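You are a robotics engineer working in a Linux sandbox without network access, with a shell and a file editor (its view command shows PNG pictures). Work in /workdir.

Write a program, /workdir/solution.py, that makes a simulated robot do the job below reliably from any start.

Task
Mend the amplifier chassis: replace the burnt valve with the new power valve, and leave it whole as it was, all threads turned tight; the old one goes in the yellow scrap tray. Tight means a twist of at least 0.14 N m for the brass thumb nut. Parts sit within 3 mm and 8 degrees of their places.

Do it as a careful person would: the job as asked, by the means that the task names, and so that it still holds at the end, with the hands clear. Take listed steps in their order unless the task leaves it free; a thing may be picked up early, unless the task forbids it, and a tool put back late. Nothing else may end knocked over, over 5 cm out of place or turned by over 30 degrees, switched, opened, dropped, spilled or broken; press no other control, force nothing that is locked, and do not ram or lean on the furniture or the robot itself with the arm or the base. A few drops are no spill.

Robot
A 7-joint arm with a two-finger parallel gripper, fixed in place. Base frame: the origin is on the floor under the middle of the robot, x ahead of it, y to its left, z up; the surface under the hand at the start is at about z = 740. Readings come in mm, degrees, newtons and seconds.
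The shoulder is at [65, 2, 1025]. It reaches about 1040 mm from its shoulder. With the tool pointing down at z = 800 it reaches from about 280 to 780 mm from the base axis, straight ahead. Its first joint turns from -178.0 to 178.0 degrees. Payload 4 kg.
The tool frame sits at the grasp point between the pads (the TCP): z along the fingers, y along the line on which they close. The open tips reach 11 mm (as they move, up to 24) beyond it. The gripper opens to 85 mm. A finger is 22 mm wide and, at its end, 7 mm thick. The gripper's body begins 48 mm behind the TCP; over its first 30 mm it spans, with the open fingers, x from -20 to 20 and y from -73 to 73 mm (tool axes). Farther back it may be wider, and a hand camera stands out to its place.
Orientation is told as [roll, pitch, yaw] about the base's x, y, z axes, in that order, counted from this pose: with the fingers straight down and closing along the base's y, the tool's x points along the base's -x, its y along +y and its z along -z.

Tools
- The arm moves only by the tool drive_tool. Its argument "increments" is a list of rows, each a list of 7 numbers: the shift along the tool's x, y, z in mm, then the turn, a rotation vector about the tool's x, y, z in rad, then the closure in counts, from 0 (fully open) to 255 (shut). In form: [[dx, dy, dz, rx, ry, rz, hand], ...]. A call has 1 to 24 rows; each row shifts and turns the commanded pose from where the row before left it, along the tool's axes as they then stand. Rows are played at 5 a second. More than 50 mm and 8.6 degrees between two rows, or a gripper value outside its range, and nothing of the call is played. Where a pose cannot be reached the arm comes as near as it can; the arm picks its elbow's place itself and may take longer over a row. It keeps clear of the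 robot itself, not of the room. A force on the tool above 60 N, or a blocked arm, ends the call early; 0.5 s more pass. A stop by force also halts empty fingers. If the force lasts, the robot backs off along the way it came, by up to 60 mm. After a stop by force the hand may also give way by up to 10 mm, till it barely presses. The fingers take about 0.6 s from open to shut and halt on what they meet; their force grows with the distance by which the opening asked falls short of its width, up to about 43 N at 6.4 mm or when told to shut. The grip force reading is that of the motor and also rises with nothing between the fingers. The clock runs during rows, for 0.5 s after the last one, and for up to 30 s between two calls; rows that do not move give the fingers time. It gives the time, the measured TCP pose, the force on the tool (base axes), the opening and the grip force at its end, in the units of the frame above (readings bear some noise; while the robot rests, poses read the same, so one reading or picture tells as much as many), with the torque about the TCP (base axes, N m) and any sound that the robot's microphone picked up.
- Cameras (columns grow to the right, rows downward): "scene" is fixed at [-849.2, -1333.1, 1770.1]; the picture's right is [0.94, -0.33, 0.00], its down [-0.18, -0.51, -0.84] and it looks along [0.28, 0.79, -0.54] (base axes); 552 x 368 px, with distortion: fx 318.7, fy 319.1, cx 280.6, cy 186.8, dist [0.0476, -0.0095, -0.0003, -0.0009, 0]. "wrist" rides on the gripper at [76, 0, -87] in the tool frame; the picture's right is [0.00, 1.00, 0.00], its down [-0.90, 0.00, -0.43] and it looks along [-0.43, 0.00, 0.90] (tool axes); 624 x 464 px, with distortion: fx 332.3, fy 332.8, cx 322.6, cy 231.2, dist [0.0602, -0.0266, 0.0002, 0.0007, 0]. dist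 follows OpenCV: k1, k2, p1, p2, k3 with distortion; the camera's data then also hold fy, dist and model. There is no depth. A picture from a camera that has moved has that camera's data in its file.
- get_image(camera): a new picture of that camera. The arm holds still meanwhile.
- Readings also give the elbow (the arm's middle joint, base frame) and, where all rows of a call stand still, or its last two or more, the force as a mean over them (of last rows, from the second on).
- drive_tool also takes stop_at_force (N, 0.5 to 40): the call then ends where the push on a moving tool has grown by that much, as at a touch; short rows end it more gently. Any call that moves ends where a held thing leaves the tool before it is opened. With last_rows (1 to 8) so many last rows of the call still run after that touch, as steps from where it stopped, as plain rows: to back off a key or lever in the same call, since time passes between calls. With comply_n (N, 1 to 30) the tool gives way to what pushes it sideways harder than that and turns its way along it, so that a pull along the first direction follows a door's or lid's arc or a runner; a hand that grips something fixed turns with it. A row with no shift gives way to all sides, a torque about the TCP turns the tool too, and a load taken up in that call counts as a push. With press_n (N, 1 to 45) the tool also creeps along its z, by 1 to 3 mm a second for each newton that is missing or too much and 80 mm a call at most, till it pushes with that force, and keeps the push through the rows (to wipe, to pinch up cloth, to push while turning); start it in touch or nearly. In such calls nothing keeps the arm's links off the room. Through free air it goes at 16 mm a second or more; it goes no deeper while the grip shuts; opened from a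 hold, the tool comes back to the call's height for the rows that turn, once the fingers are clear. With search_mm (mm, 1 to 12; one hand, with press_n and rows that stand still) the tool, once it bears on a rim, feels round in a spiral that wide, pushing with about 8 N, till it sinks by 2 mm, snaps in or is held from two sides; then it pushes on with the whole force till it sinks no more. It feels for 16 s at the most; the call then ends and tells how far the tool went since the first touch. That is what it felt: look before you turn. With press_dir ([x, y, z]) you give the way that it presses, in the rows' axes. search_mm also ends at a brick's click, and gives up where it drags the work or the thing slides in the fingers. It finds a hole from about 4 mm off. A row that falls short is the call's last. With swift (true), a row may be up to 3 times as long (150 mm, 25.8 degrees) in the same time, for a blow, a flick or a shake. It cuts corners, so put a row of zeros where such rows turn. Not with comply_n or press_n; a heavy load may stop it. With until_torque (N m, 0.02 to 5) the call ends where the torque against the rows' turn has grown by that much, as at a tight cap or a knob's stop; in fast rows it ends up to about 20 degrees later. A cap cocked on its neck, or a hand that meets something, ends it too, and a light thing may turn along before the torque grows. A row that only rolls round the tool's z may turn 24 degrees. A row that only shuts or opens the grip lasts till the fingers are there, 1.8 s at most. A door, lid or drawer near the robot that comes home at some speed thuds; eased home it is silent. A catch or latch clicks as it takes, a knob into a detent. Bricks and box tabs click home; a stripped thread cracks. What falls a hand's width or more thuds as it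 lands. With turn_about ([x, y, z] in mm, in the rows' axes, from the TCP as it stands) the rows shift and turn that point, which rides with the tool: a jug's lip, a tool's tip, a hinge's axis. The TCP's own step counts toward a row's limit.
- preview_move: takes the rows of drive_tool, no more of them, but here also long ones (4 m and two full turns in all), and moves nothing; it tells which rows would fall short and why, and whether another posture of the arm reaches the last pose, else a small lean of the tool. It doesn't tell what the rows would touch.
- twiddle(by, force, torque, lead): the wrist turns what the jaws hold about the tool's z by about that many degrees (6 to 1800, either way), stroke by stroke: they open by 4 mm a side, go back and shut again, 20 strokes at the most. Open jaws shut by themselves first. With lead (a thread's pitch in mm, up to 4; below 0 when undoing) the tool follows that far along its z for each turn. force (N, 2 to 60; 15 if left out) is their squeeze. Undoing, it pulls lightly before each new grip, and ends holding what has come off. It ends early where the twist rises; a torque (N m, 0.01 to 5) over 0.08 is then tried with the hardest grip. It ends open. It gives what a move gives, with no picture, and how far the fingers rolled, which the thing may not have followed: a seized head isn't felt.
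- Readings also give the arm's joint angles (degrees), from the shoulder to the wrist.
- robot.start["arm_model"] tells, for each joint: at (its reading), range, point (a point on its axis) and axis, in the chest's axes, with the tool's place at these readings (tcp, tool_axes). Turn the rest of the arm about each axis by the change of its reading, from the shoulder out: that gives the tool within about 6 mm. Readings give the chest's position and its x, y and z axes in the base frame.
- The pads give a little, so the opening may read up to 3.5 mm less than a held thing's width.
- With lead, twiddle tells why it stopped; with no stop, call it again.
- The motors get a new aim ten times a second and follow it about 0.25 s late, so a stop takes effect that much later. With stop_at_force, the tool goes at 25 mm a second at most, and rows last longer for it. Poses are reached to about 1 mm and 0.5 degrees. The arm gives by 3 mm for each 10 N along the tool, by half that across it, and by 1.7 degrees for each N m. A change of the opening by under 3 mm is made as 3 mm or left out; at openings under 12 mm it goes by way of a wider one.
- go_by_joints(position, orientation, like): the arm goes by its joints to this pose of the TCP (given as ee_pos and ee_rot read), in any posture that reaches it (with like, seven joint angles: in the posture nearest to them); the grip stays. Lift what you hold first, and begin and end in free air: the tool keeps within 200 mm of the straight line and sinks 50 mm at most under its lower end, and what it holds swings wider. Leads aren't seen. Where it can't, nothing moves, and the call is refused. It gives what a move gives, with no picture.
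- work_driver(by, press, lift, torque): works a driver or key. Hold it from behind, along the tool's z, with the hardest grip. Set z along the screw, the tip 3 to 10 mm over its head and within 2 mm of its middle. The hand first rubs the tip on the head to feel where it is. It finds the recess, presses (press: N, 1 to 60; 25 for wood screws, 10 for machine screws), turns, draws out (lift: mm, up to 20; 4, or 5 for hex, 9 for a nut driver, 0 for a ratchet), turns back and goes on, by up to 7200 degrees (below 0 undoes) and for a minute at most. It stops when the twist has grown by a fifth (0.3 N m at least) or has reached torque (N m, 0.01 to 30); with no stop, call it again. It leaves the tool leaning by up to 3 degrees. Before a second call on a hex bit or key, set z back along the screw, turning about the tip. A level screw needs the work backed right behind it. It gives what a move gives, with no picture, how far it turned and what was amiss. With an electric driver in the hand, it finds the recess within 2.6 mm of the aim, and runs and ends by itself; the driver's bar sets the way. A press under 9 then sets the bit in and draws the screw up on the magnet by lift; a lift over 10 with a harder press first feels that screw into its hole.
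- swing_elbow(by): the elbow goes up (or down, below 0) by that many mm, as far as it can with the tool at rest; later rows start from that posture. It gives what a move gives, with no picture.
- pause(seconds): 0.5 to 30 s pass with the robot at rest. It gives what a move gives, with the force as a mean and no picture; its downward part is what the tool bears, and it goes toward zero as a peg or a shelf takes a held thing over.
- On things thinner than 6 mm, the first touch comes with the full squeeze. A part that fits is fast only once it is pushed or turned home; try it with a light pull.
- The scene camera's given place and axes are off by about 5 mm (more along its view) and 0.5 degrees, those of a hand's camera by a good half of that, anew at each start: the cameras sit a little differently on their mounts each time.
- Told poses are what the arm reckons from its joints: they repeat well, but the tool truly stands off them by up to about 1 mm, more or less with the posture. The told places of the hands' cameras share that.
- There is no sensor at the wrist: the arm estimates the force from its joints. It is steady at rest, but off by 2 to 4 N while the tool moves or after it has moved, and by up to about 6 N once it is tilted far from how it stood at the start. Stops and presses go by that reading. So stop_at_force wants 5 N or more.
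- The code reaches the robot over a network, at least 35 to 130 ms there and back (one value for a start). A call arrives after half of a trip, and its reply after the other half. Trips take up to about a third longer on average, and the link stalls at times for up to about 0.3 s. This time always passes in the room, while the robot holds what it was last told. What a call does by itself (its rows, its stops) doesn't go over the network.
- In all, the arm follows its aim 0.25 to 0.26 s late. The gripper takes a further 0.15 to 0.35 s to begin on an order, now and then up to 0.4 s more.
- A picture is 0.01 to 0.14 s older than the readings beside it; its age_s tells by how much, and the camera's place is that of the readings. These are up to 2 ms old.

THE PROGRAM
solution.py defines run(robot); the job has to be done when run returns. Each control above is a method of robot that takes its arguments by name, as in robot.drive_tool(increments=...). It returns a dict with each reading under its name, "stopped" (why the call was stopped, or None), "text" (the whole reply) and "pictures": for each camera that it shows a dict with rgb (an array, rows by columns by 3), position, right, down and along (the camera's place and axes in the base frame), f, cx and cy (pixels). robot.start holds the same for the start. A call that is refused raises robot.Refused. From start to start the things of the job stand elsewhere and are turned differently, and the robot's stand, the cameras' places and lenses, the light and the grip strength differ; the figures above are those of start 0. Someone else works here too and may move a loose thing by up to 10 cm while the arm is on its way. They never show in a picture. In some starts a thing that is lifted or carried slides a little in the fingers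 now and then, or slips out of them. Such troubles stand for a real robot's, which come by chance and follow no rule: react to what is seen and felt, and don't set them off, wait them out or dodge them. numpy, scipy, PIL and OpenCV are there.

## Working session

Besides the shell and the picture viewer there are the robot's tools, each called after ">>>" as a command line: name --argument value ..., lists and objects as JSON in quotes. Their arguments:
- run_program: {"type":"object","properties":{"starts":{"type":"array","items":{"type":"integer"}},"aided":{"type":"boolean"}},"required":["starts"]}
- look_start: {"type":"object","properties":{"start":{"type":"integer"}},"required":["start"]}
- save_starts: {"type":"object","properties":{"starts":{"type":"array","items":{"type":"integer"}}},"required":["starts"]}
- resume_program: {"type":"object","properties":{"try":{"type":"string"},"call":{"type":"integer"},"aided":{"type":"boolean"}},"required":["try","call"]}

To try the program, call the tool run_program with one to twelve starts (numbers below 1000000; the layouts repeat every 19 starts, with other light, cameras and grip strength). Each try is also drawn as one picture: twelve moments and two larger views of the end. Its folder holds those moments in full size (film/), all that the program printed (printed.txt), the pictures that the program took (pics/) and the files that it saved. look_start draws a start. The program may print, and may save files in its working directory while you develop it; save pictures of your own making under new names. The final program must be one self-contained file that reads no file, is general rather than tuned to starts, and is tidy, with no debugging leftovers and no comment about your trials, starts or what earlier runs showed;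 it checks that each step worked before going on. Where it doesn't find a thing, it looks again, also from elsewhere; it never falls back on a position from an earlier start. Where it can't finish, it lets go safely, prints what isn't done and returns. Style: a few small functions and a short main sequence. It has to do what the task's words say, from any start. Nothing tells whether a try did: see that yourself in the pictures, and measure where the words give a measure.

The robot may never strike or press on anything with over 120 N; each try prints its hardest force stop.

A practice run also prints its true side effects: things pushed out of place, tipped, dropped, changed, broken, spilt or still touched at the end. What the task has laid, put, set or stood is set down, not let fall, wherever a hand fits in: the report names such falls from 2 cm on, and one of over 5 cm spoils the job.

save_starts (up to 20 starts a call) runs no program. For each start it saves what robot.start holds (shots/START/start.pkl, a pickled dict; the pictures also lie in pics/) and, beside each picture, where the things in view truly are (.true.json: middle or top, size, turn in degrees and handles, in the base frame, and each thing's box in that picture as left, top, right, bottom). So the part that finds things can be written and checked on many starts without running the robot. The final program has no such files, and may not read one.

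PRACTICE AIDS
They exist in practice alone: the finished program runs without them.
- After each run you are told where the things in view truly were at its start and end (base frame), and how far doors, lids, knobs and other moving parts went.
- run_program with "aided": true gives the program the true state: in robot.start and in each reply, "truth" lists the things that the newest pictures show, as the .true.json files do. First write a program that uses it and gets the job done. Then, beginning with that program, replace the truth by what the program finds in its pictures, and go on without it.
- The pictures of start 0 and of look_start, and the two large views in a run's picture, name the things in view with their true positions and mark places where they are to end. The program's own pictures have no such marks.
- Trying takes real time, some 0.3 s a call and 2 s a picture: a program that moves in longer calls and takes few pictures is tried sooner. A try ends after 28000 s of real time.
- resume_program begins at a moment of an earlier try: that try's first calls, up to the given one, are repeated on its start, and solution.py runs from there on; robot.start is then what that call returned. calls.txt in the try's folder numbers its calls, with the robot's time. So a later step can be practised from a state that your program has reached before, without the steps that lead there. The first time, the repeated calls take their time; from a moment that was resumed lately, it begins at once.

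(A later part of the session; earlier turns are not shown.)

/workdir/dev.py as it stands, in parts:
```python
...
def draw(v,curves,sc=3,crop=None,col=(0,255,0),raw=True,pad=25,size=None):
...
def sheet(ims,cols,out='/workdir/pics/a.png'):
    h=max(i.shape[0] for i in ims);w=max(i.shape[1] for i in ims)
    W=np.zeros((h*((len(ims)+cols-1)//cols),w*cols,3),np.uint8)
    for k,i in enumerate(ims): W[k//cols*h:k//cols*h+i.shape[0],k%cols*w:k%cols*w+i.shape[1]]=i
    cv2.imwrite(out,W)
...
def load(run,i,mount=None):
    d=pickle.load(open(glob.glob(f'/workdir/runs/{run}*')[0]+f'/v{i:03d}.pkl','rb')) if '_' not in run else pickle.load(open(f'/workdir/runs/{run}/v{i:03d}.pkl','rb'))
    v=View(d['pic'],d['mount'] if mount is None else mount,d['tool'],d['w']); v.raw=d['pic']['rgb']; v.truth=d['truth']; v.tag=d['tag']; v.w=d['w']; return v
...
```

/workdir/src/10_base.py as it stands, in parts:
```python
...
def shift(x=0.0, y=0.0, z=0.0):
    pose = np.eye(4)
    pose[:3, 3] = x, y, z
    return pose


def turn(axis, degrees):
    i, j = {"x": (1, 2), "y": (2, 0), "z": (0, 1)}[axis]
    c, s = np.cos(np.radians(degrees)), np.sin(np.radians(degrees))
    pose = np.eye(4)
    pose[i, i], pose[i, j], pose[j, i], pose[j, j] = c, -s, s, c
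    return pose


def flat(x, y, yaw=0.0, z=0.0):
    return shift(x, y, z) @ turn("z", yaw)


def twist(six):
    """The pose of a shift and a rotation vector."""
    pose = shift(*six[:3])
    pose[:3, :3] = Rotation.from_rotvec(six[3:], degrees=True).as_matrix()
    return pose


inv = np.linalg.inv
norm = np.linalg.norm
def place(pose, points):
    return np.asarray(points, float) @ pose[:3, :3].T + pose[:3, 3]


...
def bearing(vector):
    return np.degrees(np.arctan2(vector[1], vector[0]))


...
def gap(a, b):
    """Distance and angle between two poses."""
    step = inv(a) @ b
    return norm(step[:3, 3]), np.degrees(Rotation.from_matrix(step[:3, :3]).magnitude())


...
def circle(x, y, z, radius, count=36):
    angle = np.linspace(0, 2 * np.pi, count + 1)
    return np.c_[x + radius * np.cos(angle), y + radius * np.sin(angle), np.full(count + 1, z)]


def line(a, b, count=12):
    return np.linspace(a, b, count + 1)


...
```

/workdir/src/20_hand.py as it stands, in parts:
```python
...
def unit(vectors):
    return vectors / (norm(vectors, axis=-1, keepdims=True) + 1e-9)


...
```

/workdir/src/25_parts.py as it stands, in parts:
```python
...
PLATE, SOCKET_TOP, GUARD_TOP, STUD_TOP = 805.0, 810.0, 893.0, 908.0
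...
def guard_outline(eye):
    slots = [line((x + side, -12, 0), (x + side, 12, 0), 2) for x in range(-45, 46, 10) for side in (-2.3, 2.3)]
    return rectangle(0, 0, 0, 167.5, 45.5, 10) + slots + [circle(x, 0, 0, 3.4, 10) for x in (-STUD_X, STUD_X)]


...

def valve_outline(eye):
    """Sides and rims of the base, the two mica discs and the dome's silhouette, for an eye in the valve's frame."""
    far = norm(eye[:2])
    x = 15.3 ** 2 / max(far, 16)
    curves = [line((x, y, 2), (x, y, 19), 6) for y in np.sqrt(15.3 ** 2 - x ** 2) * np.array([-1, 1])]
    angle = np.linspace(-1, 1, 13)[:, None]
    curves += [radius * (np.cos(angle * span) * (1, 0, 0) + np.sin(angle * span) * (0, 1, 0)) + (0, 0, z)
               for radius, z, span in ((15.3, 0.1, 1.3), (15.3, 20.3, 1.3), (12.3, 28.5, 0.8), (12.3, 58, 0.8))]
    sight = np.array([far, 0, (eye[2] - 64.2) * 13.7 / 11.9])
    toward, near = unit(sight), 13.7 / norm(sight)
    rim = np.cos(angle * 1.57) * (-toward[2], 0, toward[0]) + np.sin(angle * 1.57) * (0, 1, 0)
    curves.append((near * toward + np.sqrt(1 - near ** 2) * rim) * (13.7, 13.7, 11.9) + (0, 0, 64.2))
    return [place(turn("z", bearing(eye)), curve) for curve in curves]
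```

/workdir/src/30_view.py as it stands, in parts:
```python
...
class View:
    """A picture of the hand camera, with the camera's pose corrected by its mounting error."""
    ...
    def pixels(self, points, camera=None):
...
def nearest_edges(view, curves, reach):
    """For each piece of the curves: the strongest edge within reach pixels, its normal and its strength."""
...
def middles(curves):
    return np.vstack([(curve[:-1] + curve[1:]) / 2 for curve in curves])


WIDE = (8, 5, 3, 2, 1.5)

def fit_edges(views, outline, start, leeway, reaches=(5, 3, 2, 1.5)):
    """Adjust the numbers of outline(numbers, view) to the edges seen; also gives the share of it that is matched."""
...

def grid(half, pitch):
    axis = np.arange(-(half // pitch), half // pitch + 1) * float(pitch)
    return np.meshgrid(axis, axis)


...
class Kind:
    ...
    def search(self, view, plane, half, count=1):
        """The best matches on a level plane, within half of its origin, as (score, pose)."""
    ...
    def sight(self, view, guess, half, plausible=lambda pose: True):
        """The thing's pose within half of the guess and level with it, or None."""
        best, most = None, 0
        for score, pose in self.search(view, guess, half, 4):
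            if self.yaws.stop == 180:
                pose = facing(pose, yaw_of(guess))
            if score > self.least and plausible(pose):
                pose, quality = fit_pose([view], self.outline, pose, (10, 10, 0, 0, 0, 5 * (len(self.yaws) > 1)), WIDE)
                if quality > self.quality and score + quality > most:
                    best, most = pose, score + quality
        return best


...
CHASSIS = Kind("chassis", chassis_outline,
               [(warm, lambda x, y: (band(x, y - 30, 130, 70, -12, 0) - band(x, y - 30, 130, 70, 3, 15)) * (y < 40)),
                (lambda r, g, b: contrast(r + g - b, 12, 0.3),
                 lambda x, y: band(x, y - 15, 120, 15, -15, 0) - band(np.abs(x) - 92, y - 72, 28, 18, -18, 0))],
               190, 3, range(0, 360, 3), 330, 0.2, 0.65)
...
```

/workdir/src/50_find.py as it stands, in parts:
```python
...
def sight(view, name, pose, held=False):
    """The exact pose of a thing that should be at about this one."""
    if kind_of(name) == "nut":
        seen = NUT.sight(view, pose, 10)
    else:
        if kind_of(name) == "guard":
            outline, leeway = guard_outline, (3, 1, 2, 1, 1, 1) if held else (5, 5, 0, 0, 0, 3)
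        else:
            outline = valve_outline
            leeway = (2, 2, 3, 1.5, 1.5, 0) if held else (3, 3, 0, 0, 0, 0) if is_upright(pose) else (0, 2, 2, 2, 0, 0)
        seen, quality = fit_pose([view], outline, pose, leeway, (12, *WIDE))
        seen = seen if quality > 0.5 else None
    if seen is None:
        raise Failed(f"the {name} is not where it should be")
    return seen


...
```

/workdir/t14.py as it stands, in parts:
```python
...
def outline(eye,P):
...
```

View /workdir/pics/b.png

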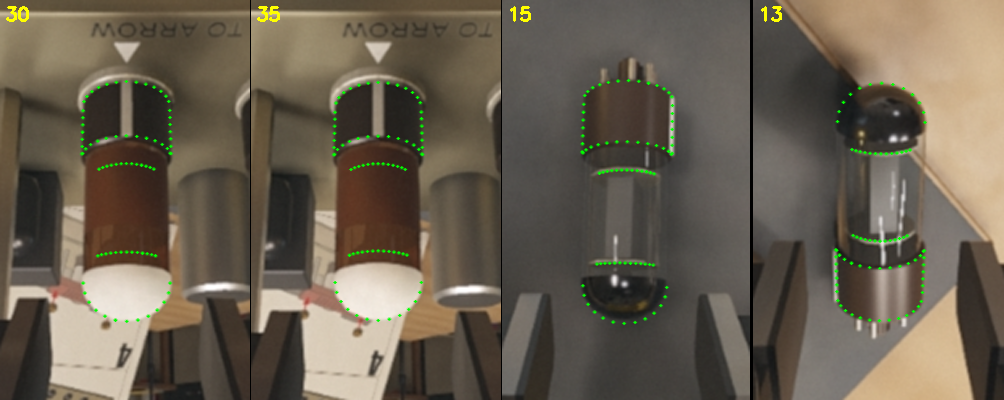

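View /workdir/pics/a.png

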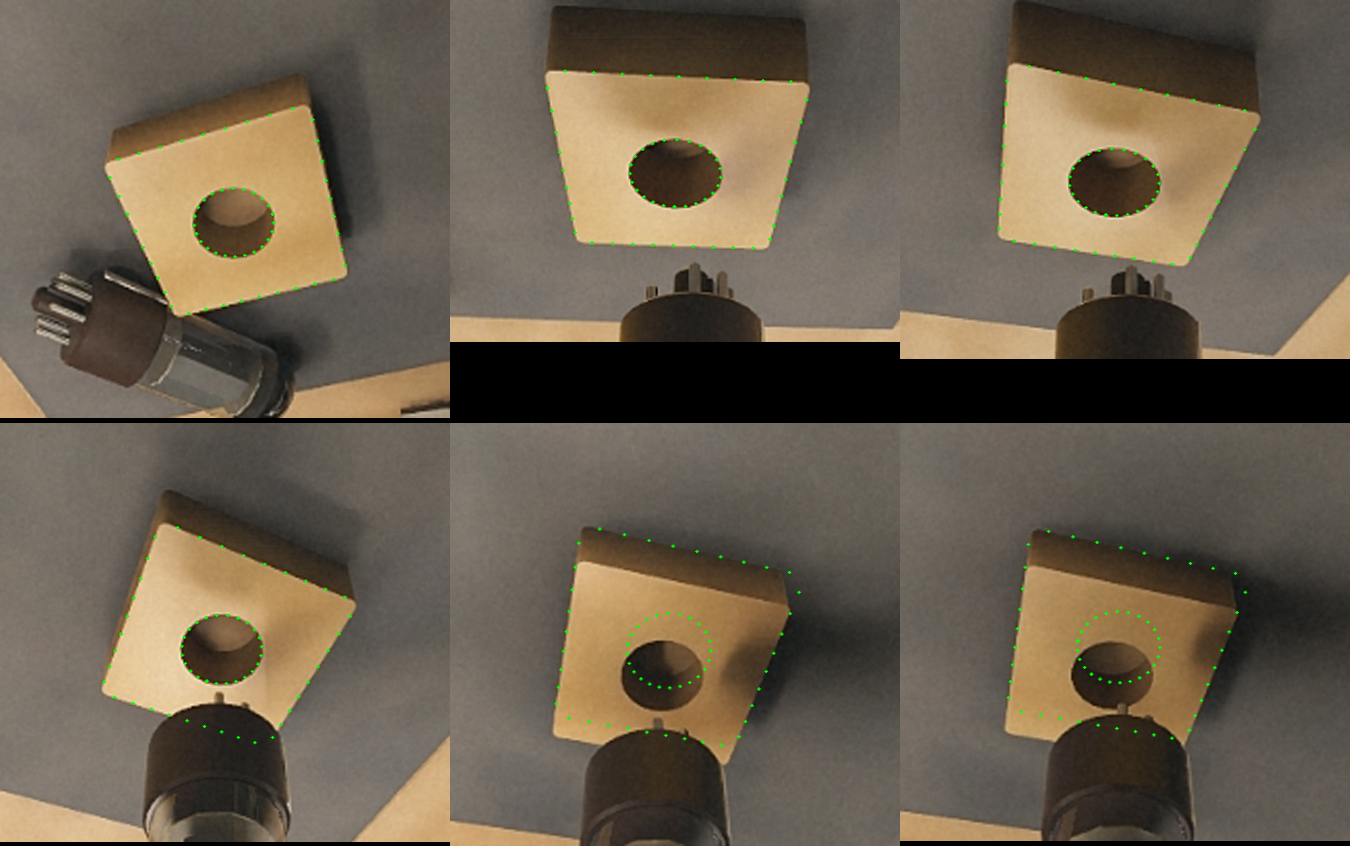

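```bash
cd /workdir && cp -r src src_v1 && python3 - <<'E'
import re
p='src/30_view.py'; s=open(p).read()
a=s.index('WIDE = (8, 5, 3, 2, 1.5)'); b=s.index('def grid(half, pitch)')
s=s[:a]+'''def fit_edges(views, outline, numbers):
    """Adjust the numbers of outline(numbers, view) to the edges seen; also gives the share of it that is matched."""
    for reach in (12, 8, 5, 3, 2, 1.5)[numbers.any() * 2:]:
        edges = [nearest_edges(view, outline(numbers, view), reach) for view in views]

        def misses(trial):
            across = [np.sum((view.pixels(middles(outline(trial, view))) - spot) * normal, axis=1)
                      * np.sqrt(np.clip(np.nan_to_num(strength) / 0.8, 0, 1))
                      for view, (spot, normal, strength) in zip(views, edges)]
            return np.r_[reach / 2 * np.arctan(np.concatenate(across) * 2 / reach), trial]

        numbers = least_squares(misses, numbers, max_nfev=8).x
    strength = np.concatenate([nearest_edges(view, outline(numbers, view), 1)[2] for view in views])
    return numbers, np.sum(strength > 0.25) / max(np.isfinite(strength).sum(), 0.4 * len(strength))


def fit_pose(views, outline, guess, leeway):
    """Refine a thing's pose within a leeway of shifts and turns in its own frame (0: fixed); also gives the match."""
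    axes = np.diag(leeway)[np.flatnonzero(leeway)]

    def curves(numbers, view):
        pose = guess @ twist(numbers @ axes)
        return [place(pose, curve) for curve in outline(place(inv(pose), view.camera[:3, 3]))]

    best, most = guess, 0
    for start in [np.zeros(len(axes)), *(0.6 * np.eye(len(axes))), *(-0.6 * np.eye(len(axes)))]:
        numbers, quality = fit_edges(views, curves, start)
        if quality > most + 0.03:
            best, most = guess @ twist(numbers @ axes), quality
        if most > 0.85:
            break
    return best, most


'''+s[b:]
s=s.replace("(10, 10, 0, 0, 0, 5 * (len(self.yaws) > 1)), WIDE)","(10, 10, 0, 0, 0, 5 * (len(self.yaws) > 1)))")
open(p,'w').write(s)
for p in ('src/50_find.py','src/70_job.py'):
    s=open(p).read(); s=s.replace(', (12, *WIDE))',')').replace(', WIDE)',')'); open(p,'w').write(s)
p='src/25_parts.py'; s=open(p).read()
a=s.index('def valve_outline')
s=s[:a]+'''def valve_outline(eye, burnt=False):
    """Base, dome and mica discs of a valve, for an eye in its frame; a burnt one shows its glass instead of discs."""
    far = norm(eye[:2])
    angle = np.linspace(-1, 1, 13)[:, None]

    def sides(radius, low, high):
        x = radius ** 2 / max(far, 16)
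        return [line((x, y, low), (x, y, high), 6) for y in np.sqrt(radius ** 2 - x ** 2) * np.array([-1, 1])]

    def arc(radius, z, span):
        return radius * (np.cos(angle * span) * (1, 0, 0) + np.sin(angle * span) * (0, 1, 0)) + (0, 0, z)

    sight = np.array([far, 0, (eye[2] - 64.2) * 13.7 / 11.9])
    toward, near = unit(sight), 13.7 / norm(sight)
    rim = np.cos(angle * 1.57) * (-toward[2], 0, toward[0]) + np.sin(angle * 1.57) * (0, 1, 0)
    dome = (near * toward + np.sqrt(1 - near ** 2) * rim) * (13.7, 13.7, 11.9) + (0, 0, 64.2)
    glass = sides(13.8, 26, 58) if burnt else [arc(12.3, 28.5, 0.8), arc(12.3, 58, 0.8)]
    curves = [*sides(15.3, 2, 19), arc(15.3, 0.1, 1.3), arc(15.3, 20.3, 1.3), *glass, dome]
    return [place(turn("z", bearing(eye)), curve) for curve in curves]
'''
open(p,'w').write(s)
p='src/50_find.py'; s=open(p).read()
s=s.replace('            outline = valve_outline\n','            outline = partial(valve_outline, burnt=name == "burnt valve")\n')
open(p,'w').write(s)
E
cat > ev.py <<'E'
import sys,time
from dev import *
def views(pat,runs='0*'):
    import re
    for f in sorted(glob.glob(f'/workdir/runs/{runs}/v[0-9][0-9][0-9].pkl')):
        d=pickle.load(open(f,'rb'))
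        if 'bench' in d and re.search(pat,d['tag']):
            v=View(d['pic'],d['mount'],d['tool'],d['w']); v.raw=d['pic']['rgb']; v.truth=d['truth'] or []; v.d=d; v.id=f.split('/')[-2]+':'+f[-7:-4]
            yield v
def tr(v,name,near=None):
    t=[t for t in v.truth if t['name']==name]
    if near is not None: t.sort(key=lambda t:norm(np.array(t.get('centre') or t.get('top'))[:2]-near[:2]))
    return t[0] if t else None
def true_chassis(v):
    t=tr(v,'amplifier chassis')
    return None if t is None else flat(*t['centre'][:2],t['yaw'],PLATE)@shift(0,-22.3)
E
cat > e_chassis.py <<'E'
from ev import *
ims=[]
for v in views('find<survey|find_chassis'):
    C=true_chassis(v)
    if C is None: continue
    c=v.pixels(C[:3,3]); 
    if not (100<c[0]<520 and 50<c[1]<400): continue
    t0=time.time(); f=CHASSIS.search(v,C,120,4); 
    p,q=fit_pose([v],CHASSIS.outline,f[0][1],(10,10,0,0,0,5))
    print(v.id,'dist %.0f'%norm(v.camera[:3,3]-C[:3,3]),[(round(float(s),2),round(gap(p_,C)[0]),round(gap(p_,C)[1])) for s,p_ in f[:2]],'q %.2f'%q,'err %.1f %.1f'%gap(p,C),'t %.1f'%(time.time()-t0))
    if q<.8 and len(ims)<6: ims.append(draw(v,[place(p,c) for c in CHASSIS.outline(0)],size=500))
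if ims: sheet(ims,3)
E
python3 e_chassis.py
```

```text
017_start0:002 dist 331 [(0.48, 9, 0), (0.42, 39, 0)] q 0.64 err 5.2 1.6 t 1.4
017_start0:013 dist 331 [(0.51, 3, 0), (0.38, 39, 0)] q 0.73 err 0.4 0.5 t 1.2
017_start0:019 dist 331 [(0.5, 3, 0), (0.38, 39, 0)] q 0.74 err 0.7 0.4 t 1.1
017_start0:025 dist 331 [(0.51, 3, 0), (0.37, 39, 0)] q 0.75 err 0.7 0.4 t 1.1
017_start8:002 dist 329 [(0.56, 3, 0), (0.46, 42, 3)] q 0.70 err 2.3 0.2 t 1.1
017_start8:042 dist 325 [(0.46, 4, 0), (0.45, 42, 0)] q 0.73 err 0.4 0.2 t 1.2
018_start1:002 dist 329 [(0.57, 12, 6), (0.38, 52, 6)] q 0.85 err 4.0 0.3 t 1.3
018_start13:002 dist 329 [(0.59, 9, 3), (0.51, 36, 0)] q 0.75 err 3.1 0.4 t 1.2
018_start13:024 dist 328 [(0.43, 7, 3), (0.32, 94, 177)] q 0.75 err 0.5 0.2 t 1.3
018_start13:029 dist 329 [(0.43, 6, 0), (0.31, 94, 177)] q 0.77 err 0.6 0.2 t 1.2
018_start13:034 dist 328 [(0.45, 3, 0), (0.32, 96, 180)] q 0.75 err 0.7 0.2 t 1.1
018_start16:002 dist 331 [(0.57, 7, 0), (0.33, 42, 0)] q 0.60 err 2.8 0.5 t 1.1
018_start16:003 dist 448 [(0.51, 4, 0), (0.28, 45, 0)] q 0.84 err 3.8 0.4 t 1.1
018_start16:004 dist 330 [(0.54, 4, 0), (0.32, 51, 3)] q 0.70 err 2.7 0.4 t 1.1
018_start16:031 dist 329 [(0.62, 0, 3), (0.33, 39, 6)] q 0.73 err 1.4 0.4 t 1.1
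018_start16:046 dist 329 [(0.43, 3, 0), (0.3, 97, 177)] q 0.63 err 1.1 0.3 t 1.2
018_start16:047 dist 447 [(0.34, 84, 138), (0.32, 3, 3)] q 0.33 err 84.0 141.4 t 1.1
018_start16:048 dist 329 [(0.44, 6, 3), (0.28, 98, 180)] q 0.68 err 1.8 0.4 t 1.3
018_start16:049 dist 328 [(0.44, 6, 3), (0.27, 98, 180)] q 0.63 err 1.5 0.4 t 1.2
018_start16:050 dist 447 [(0.34, 87, 138), (0.32, 97, 180)] q 0.32 err 82.8 140.8 t 1.1
018_start16:051 dist 329 [(0.44, 6, 3), (0.28, 98, 180)] q 0.67 err 1.0 0.3 t 1.2
018_start16:052 dist 328 [(0.45, 6, 3), (0.27, 97, 177)] q 0.67 err 1.4 0.4 t 1.1
018_start17:002 dist 329 [(0.68, 6, 0), (0.43, 39, 0)] q 0.77 err 2.0 0.5 t 1.3
018_start17:015 dist 329 [(0.64, 3, 0), (0.43, 42, 0)] q 0.77 err 2.9 0.2 t 1.2
018_start17:017 dist 328 [(0.62, 8, 3), (0.41, 42, 0)] q 0.81 err 3.0 0.1 t 1.1
018_start17:018 dist 447 [(0.57, 7, 3), (0.35, 45, 3)] q 0.85 err 4.1 0.1 t 0.8
018_start17:019 dist 328 [(0.61, 3, 3), (0.39, 54, 0)] q 0.78 err 3.3 0.1 t 1.0
018_start17:021 dist 329 [(0.62, 8, 3), (0.41, 42, 0)] q 0.81 err 3.3 0.1 t 1.0
018_start17:022 dist 447 [(0.57, 7, 3), (0.35, 45, 3)] q 0.86 err 3.7 0.2 t 0.8
018_start17:023 dist 329 [(0.61, 3, 3), (0.39, 42, 0)] q 0.82 err 3.7 0.1 t 1.1
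018_start21:002 dist 329 [(0.62, 12, 3), (0.43, 39, 0)] q 0.62 err 2.7 0.4 t 1.1
018_start21:003 dist 449 [(0.57, 12, 6), (0.37, 36, 3)] q 0.83 err 2.1 0.1 t 1.1
018_start21:004 dist 330 [(0.6, 9, 6), (0.39, 36, 0)] q 0.63 err 2.9 0.7 t 1.1
018_start21:005 dist 448 [(0.47, 7, 3), (0.36, 33, 0)] q 0.75 err 1.7 0.1 t 1.1
018_start21:006 dist 561 [(0.54, 12, 6), (0.34, 36, 6)] q 0.92 err 1.3 0.2 t 0.8
018_start21:009 dist 330 [(0.57, 9, 6), (0.3, 39, 0)] q 0.57 err 1.5 0.7 t 1.1
018_start21:010 dist 448 [(0.57, 12, 6), (0.37, 36, 3)] q 0.84 err 1.9 0.1 t 1.1
018_start21:011 dist 329 [(0.6, 9, 6), (0.38, 36, 0)] q 0.57 err 2.5 0.6 t 1.1
018_start21:012 dist 448 [(0.47, 7, 3), (0.37, 33, 0)] q 0.78 err 1.6 0.0 t 1.2
018_start21:013 dist 561 [(0.54, 12, 6), (0.34, 36, 6)] q 0.93 err 0.9 0.3 t 0.9
018_start21:016 dist 329 [(0.56, 9, 6), (0.3, 39, 3)] q 0.59 err 1.0 0.8 t 1.1
018_start21:017 dist 448 [(0.57, 12, 6), (0.37, 36, 3)] q 0.84 err 1.9 0.0 t 1.2
018_start21:018 dist 329 [(0.59, 9, 6), (0.39, 36, 0)] q 0.61 err 2.6 0.5 t 1.1
018_start21:019 dist 448 [(0.47, 7, 0), (0.34, 36, 0)] q 0.78 err 1.5 0.0 t 1.1
018_start21:020 dist 560 [(0.54, 12, 6), (0.34, 36, 6)] q 0.93 err 1.6 0.2 t 0.8
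018_start21:023 dist 329 [(0.57, 9, 6), (0.31, 39, 6)] q 0.57 err 1.1 0.8 t 1.2
018_start21:024 dist 448 [(0.56, 12, 6), (0.36, 36, 3)] q 0.86 err 1.8 0.2 t 0.9
018_start21:025 dist 329 [(0.6, 9, 6), (0.38, 36, 0)] q 0.58 err 2.9 0.6 t 1.1
018_start21:026 dist 448 [(0.46, 4, 0), (0.34, 36, 0)] q 0.71 err 1.9 0.1 t 1.0
018_start21:027 dist 330 [(0.55, 9, 6), (0.32, 115, 78)] q 0.66 err 2.3 0.8 t 1.0
018_start21:028 dist 561 [(0.54, 12, 6), (0.34, 36, 6)] q 0.93 err 1.8 0.1 t 0.8
018_start21:029 dist 330 [(0.56, 9, 6), (0.35, 91, 180)] q 0.56 err 1.4 0.9 t 1.1
018_start4:002 dist 329 [(0.71, 4, 3), (0.48, 39, 0)] q 0.57 err 2.8 1.1 t 1.2
018_start4:003 dist 449 [(0.69, 3, 3), (0.44, 45, 0)] q 0.59 err 1.6 2.0 t 1.1
018_start4:004 dist 449 [(0.45, 4, 177), (0.35, 42, 3)] q 0.33 err 14.5 179.3 t 1.1
018_start4:005 dist 560 [(0.69, 7, 0), (0.47, 42, 0)] q 0.67 err 3.4 0.9 t 1.2
018_start4:008 dist 330 [(0.67, 3, 3), (0.41, 39, 0)] q 0.55 err 3.6 0.6 t 1.4
018_start4:009 dist 448 [(0.69, 3, 3), (0.44, 39, 0)] q 0.68 err 1.7 0.5 t 1.1
018_start4:010 dist 450 [(0.45, 4, 177), (0.34, 45, 0)] q 0.35 err 5.8 177.3 t 1.0
018_start4:011 dist 561 [(0.69, 7, 0), (0.47, 42, 0)] q 0.66 err 3.2 0.9 t 1.0
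018_start4:014 dist 329 [(0.67, 3, 3), (0.42, 45, 0)] q 0.54 err 3.5 0.7 t 1.1
018_start4:015 dist 449 [(0.63, 0, 0), (0.42, 48, 0)] q 0.68 err 1.9 0.5 t 1.0
018_start4:016 dist 451 [(0.45, 4, 177), (0.34, 45, 0)] q 0.34 err 5.8 177.7 t 1.0
018_start4:017 dist 561 [(0.69, 7, 0), (0.47, 42, 0)] q 0.61 err 3.2 1.0 t 1.0
018_start4:020 dist 329 [(0.67, 3, 3), (0.42, 39, 0)] q 0.51 err 3.8 0.7 t 1.2
018_start4:021 dist 448 [(0.69, 3, 3), (0.44, 39, 0)] q 0.55 err 1.2 1.9 t 1.0
018_start4:022 dist 450 [(0.45, 4, 177), (0.34, 42, 3)] q 0.33 err 14.2 179.3 t 1.2
018_start4:023 dist 560 [(0.69, 7, 0), (0.47, 42, 0)] q 0.68 err 3.3 1.0 t 1.0
018_start4:024 dist 330 [(0.68, 3, 3), (0.44, 39, 0)] q 0.55 err 3.9 1.0 t 1.1
```

```bash
cd /workdir && cat > t32.py <<'E'
from ev import *
ims=[]
for run,i in (('018_start4',2),('018_start4',4),('018_start21',9),('018_start16',47),('018_start16',46),('017_start0',2)):
    v=load(run,i); C=true_chassis(v)
    p,q=fit_pose([v],CHASSIS.outline,C,(10,10,0,0,0,5))
    cs=[place(p,c) for c in CHASSIS.outline(0)]
    spot,n,st=nearest_edges(v,cs,1)
    im=cv2.resize(np.uint8(v.raw)[...,::-1],None,fx=1,fy=1)
    for s,t in zip(spot,st):
        if np.isfinite(t): cv2.circle(im,(int(s[0]),int(s[1])),1,(0,255,0) if t>.25 else (0,0,255),-1)
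    ims.append(im); print(q,gap(p,C))
sheet(ims,3)
E
python3 t32.py
```

```text
0.575 (np.float64(2.867620147360087), np.float64(1.1396662770675243))
0.7 (np.float64(6.309212795529326), np.float64(0.6671296299311392))
0.6416666666666667 (np.float64(3.826547603969782), np.float64(1.1699367117038557))
0.7345132743362832 (np.float64(1.7247231077548348), np.float64(0.25728705188760387))
0.6126126126126126 (np.float64(1.2064228027616917), np.float64(0.34635207383154726))
0.6333333333333333 (np.float64(5.179420943500322), np.float64(1.6073085283975483))
```

View /workdir/pics/a.png

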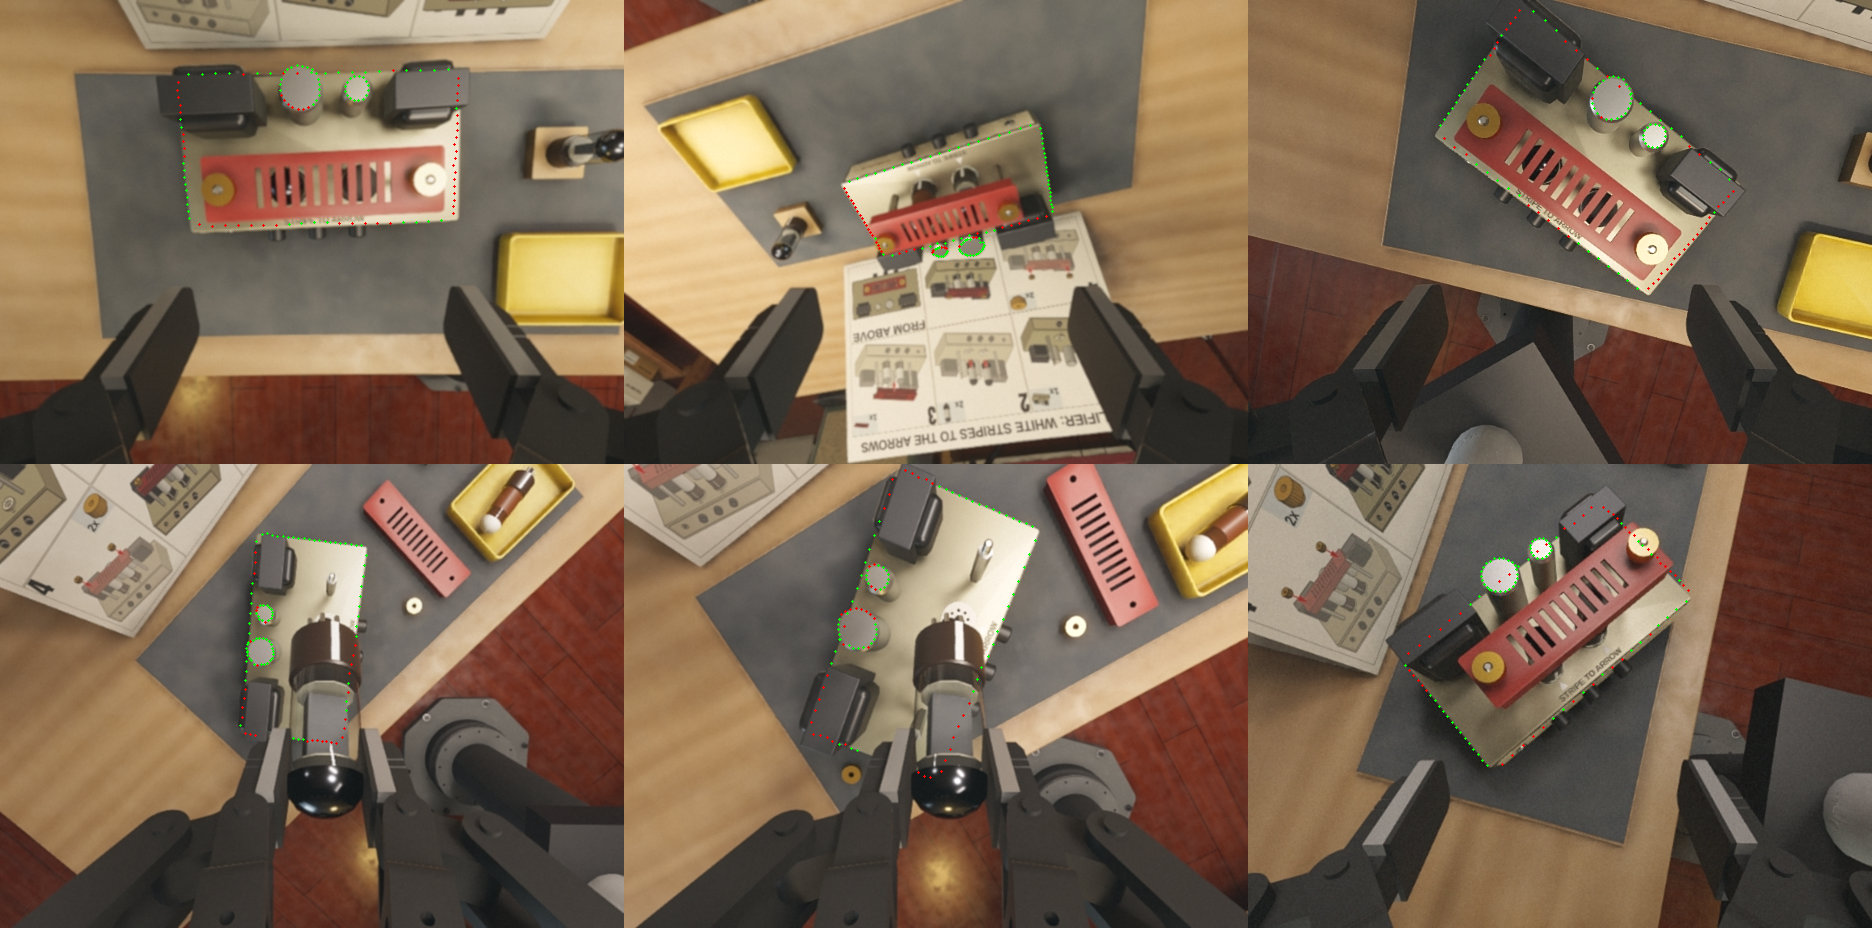

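```bash
cd /workdir && cat truths.py | head -30; python3 - <<'E'
import json,glob
for i in range(19):
    out={}
    for f in glob.glob(f'/workdir/shots/{i}/pics/*.true.json'):
        d=json.load(open(f)); d=d if isinstance(d,list) else d.get('things',d)
        for t in d:
            if t['name'] in('amplifier chassis','red valve guard','amplifier board','yellow scrap tray'): out[t['name'][-8:]]=t.get('size')
    print(i,out)
E
```

```text
import json,numpy as np
def things(i):
    th={}
    for c in ('wrist','scene'):
        for t in json.load(open(f'shots/{i}/pics/000_{c}.true.json'))['things']:
            th[(t['name'],tuple(t.get('centre',t.get('top'))))]=t
    out={}
    for (n,c),t in th.items():
        if n=='power valve' and c[2]<820: n='spare'
        out.setdefault(n,[]).append((np.array(c),t['yaw']))
    return out
if __name__=='__main__':
    import cv2
    W=np.full((4*330,5*380,3),255,np.uint8)
    for i in range(19):
        t=things(i); tr,y=t['yellow scrap tray inside'][0]
        if i==6: y=-44
        a=np.radians(y); B=np.array([[np.cos(a),-np.sin(a)],[np.sin(a),np.cos(a)]])
        o=tr[:2]-B@[222,-75]
        f=lambda p: B.T@(np.array(p[:2])-o)
        ch,cy=t['amplifier chassis'][0]; sp,sy=t['spare'][0]
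        blk=o+B@[205,60]
        print(i,'sh',f([60,0]).round(),'ch',f(ch).round(),cy-y,'spare',f(sp).round(),sp[2],(sy-y+180)%360-180,'dist blk %.0f sp %.0f ch %.0f tray %.0f'%tuple(np.linalg.norm(p[:2]-[60,0]) for p in (blk,sp,ch,tr)))
        px=lambda p:(int(i%5*380+190+p[0]*.4),int(i//5*330+90-p[1]*.4))
        def box(c,yaw,sx,sy,col):
            a=np.radians(yaw);M=np.array([[np.cos(a),-np.sin(a)],[np.sin(a),np.cos(a)]])
            cv2.polylines(W,[np.array([px(c+M@[u*sx/2,v*sy/2]) for u,v in((1,1),(1,-1),(-1,-1),(-1,1))])],True,col,1)
        box(np.zeros(2),0,610,300,(0,0,0));box(f(ch),cy-y,260,155,(255,0,0));box(f(tr),0,130,100,(0,200,200));box(np.array([205,60]),0,46,46,(0,100,200))
        cv2.circle(W,px(f(sp)),6,(0,0,255),1);cv2.circle(W,px(f([60,0])),6,(0,0,0),-1);cv2.circle(W,px(f([60,0])),int(700*.4),(200,200,200),1)
        cv2.putText(W,str(i),px((-400,150)),0,.6,(0,0,0))
0 {' chassis': [260.0, 155.0, 158.0], 've guard': [168.0, 46.0, 17.0], 'er board': [610.0, 300.0, 27.0]}
1 {' chassis': [260.0, 155.0, 158.0], 've guard': [168.0, 46.0, 17.0], 'rap tray': [130.0, 100.0, 24.0]}
2 {' chassis': [260.0, 155.0, 158.0], 've guard': [168.0, 46.0, 17.0]}
3 {' chassis': [260.0, 155.0, 158.0], 've guard': [168.0, 46.0, 17.0], 'er board': [610.0, 300.0, 27.0]}
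4 {' chassis': [260.0, 155.0, 158.0], 've guard': [168.0, 46.0, 17.0], 'rap tray': [130.0, 100.0, 24.0]}
5 {' chassis': [260.0, 155.0, 158.0], 've guard': [168.0, 46.0, 17.0], 'rap tray': [130.0, 100.0, 24.0], 'er board': [610.0, 300.0, 27.0]}
6 {' chassis': [260.0, 155.0, 158.0], 've guard': [168.0, 46.0, 17.0]}
7 {' chassis': [260.0, 155.0, 158.0], 've guard': [168.0, 46.0, 17.0]}
8 {' chassis': [260.0, 155.0, 158.0], 've guard': [168.0, 46.0, 17.0]}
9 {' chassis': [260.0, 155.0, 158.0], 've guard': [168.0, 46.0, 17.0], 'rap tray': [130.0, 100.0, 24.0]}
10 {' chassis': [260.0, 155.0, 158.0], 've guard': [168.0, 46.0, 17.0], 'er board': [610.0, 300.0, 27.0], 'rap tray': [130.0, 100.0, 24.0]}
11 {' chassis': [260.0, 155.0, 158.0], 've guard': [168.0, 46.0, 17.0]}
12 {' chassis': [260.0, 155.0, 158.0], 've guard': [168.0, 46.0, 17.0]}
13 {' chassis': [260.0, 155.0, 158.0], 've guard': [168.0, 46.0, 17.0]}
14 {' chassis': [260.0, 155.0, 158.0], 've guard': [168.0, 46.0, 17.0], 'rap tray': [130.0, 100.0, 24.0]}
15 {' chassis': [260.0, 155.0, 158.0], 've guard': [168.0, 46.0, 17.0]}
16 {' chassis': [260.0, 155.0, 158.0], 've guard': [168.0, 46.0, 17.0]}
17 {' chassis': [260.0, 155.0, 158.0], 've guard': [168.0, 46.0, 17.0]}
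18 {' chassis': [260.0, 155.0, 158.0], 've guard': [168.0, 46.0, 17.0]}
```

```bash
cd /workdir && cat > t33.py <<'E'
from ev import *
ims=[]
for run,i in (('018_start4',2),('018_start21',9),('018_start1',2),('018_start17',15)):
    v=load(run,i); C=true_chassis(v); t=tr(v,'red valve guard'); G=flat(*t['centre'][:2],t['yaw'],PLATE); print(t,gap(C,G))
    ims.append(draw(v,[place(G,c) for c in CHASSIS.outline(0)]+[place(G@shift(z=88),c) for c in guard_outline(0)[:4]],size=800,pad=25))
sheet(ims,2)
E
python3 t33.py
```

```text
{'name': 'red valve guard', 'centre': [470.0, -484.0, 885.0], 'size': [168.0, 46.0, 17.0], 'yaw': -178.0, 'tilt': 0, 'foot_top_z': [876.0, 893.0]} (np.float64(0.36221951346069314), np.float64(8.766381572509447e-17))
{'name': 'red valve guard', 'centre': [305.0, -264.0, 885.0], 'size': [168.0, 46.0, 17.0], 'yaw': -157.0, 'tilt': 0, 'foot_top_z': [876.0, 893.0]} (np.float64(0.8557380507325196), np.float64(1.6849743010479653e-15))
{'name': 'red valve guard', 'centre': [247.0, 465.0, 885.0], 'size': [168.0, 46.0, 17.0], 'yaw': -16.0, 'tilt': 0, 'foot_top_z': [876.0, 893.0]} (np.float64(0.5826384201995612), np.float64(3.118950034295848e-15))
{'name': 'red valve guard', 'centre': [361.0, 412.0, 885.0], 'size': [168.0, 46.0, 17.0], 'yaw': -60.0, 'tilt': 0, 'foot_top_z': [876.0, 893.0]} (np.float64(1.0933159764133908), np.float64(1.5902773407317584e-15))
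```

View /workdir/pics/a.png

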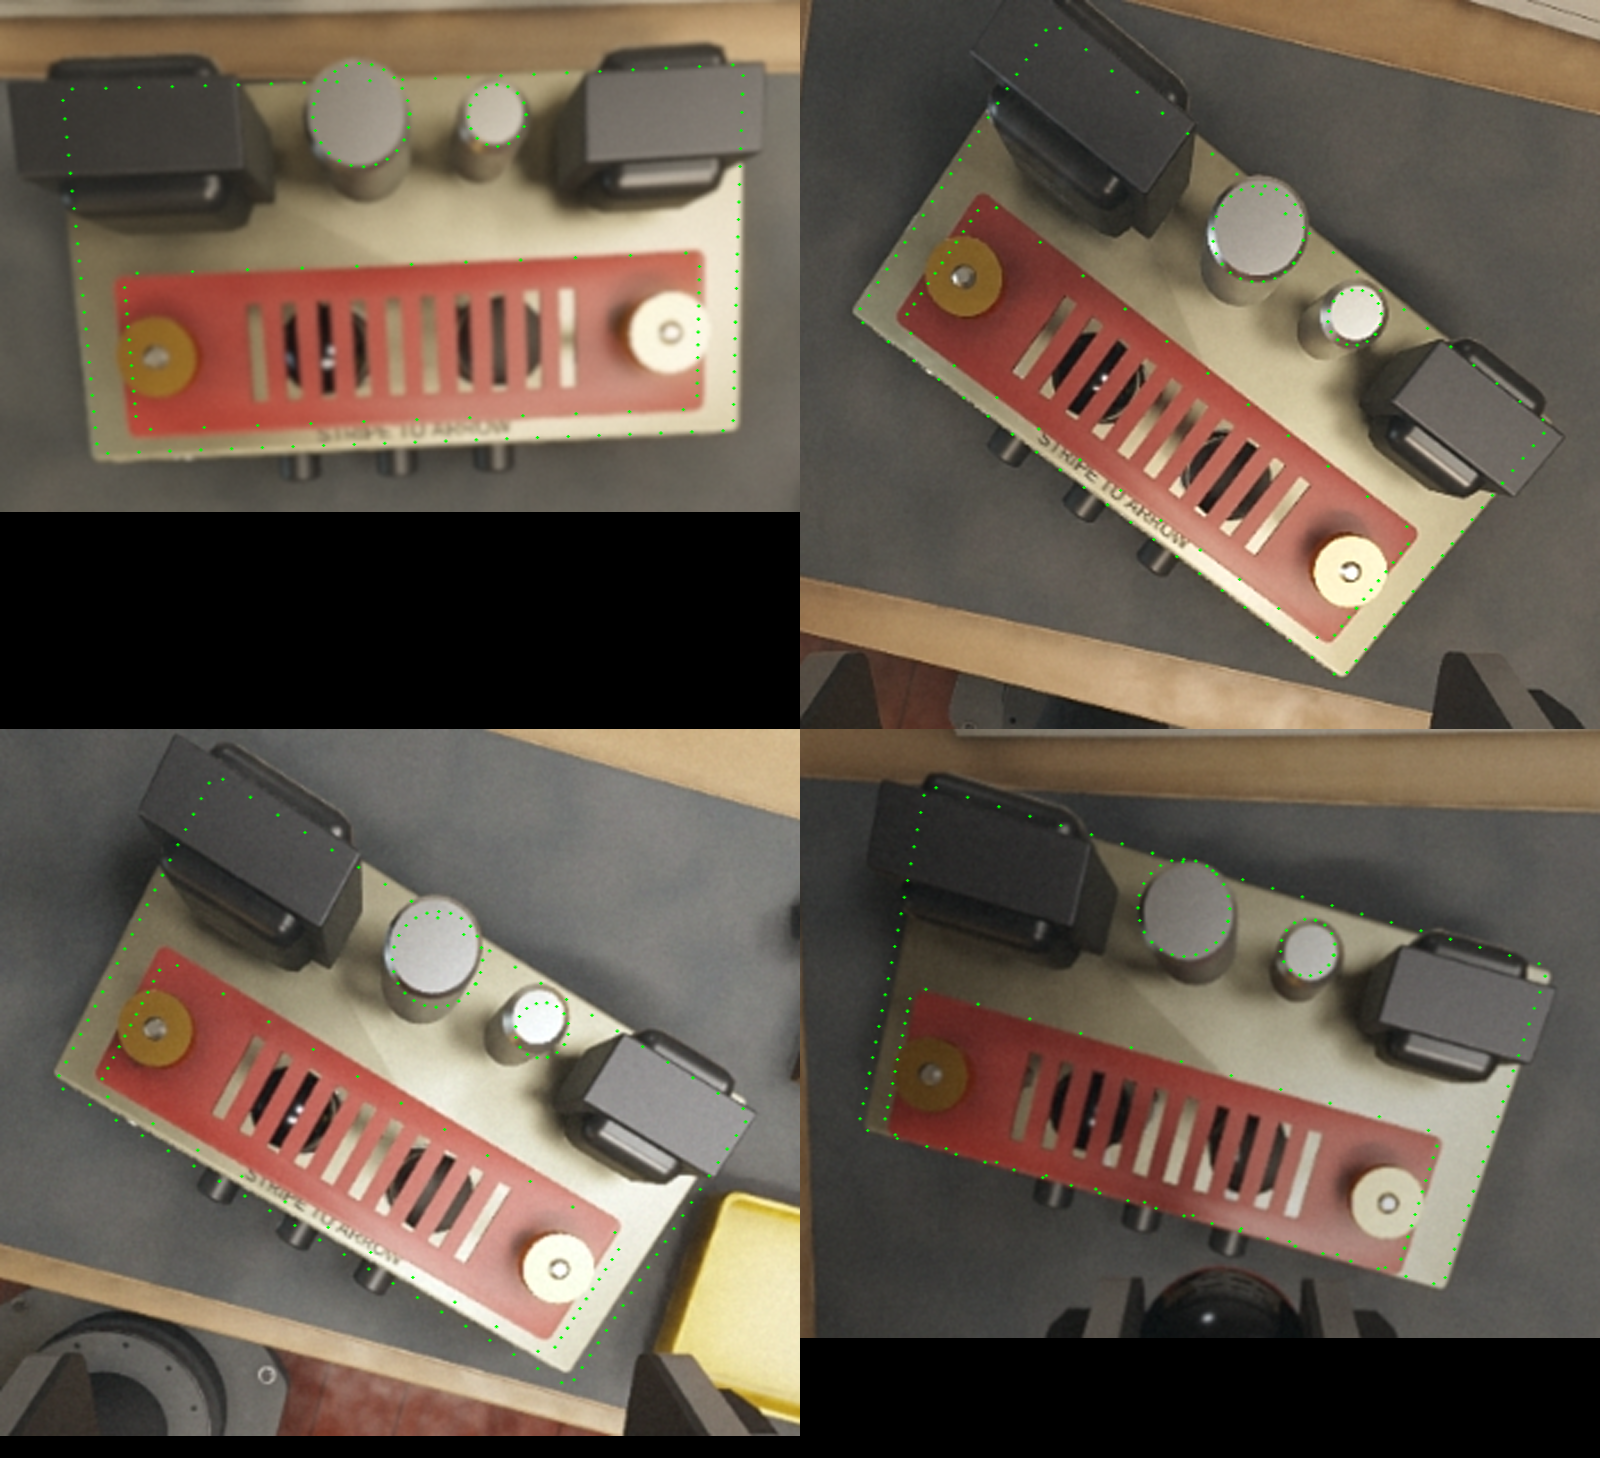

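```bash
cd /workdir && cat > t34.py <<'E'
from ev import *
ims=[]
for v in views('tell_valves|check_load<fit_nut|check_load<fit_guard|^view_of<scrap','018_start1*'):
    print(v.id,v.d['tag']); ims.append(np.uint8(v.raw)[...,::-1])
sheet(ims[:9],3)
E
python3 t34.py
```

```text
018_start1:018 view_of<tell_valves_apart
018_start1:022 view_of<scrap_burnt_valve
018_start1:031 check_load<fit_guard
018_start1:034 check_load<fit_nut
018_start1:037 check_load<fit_nut
018_start16:028 view_of<tell_valves_apart
018_start16:037 view_of<scrap_burnt_valve
```

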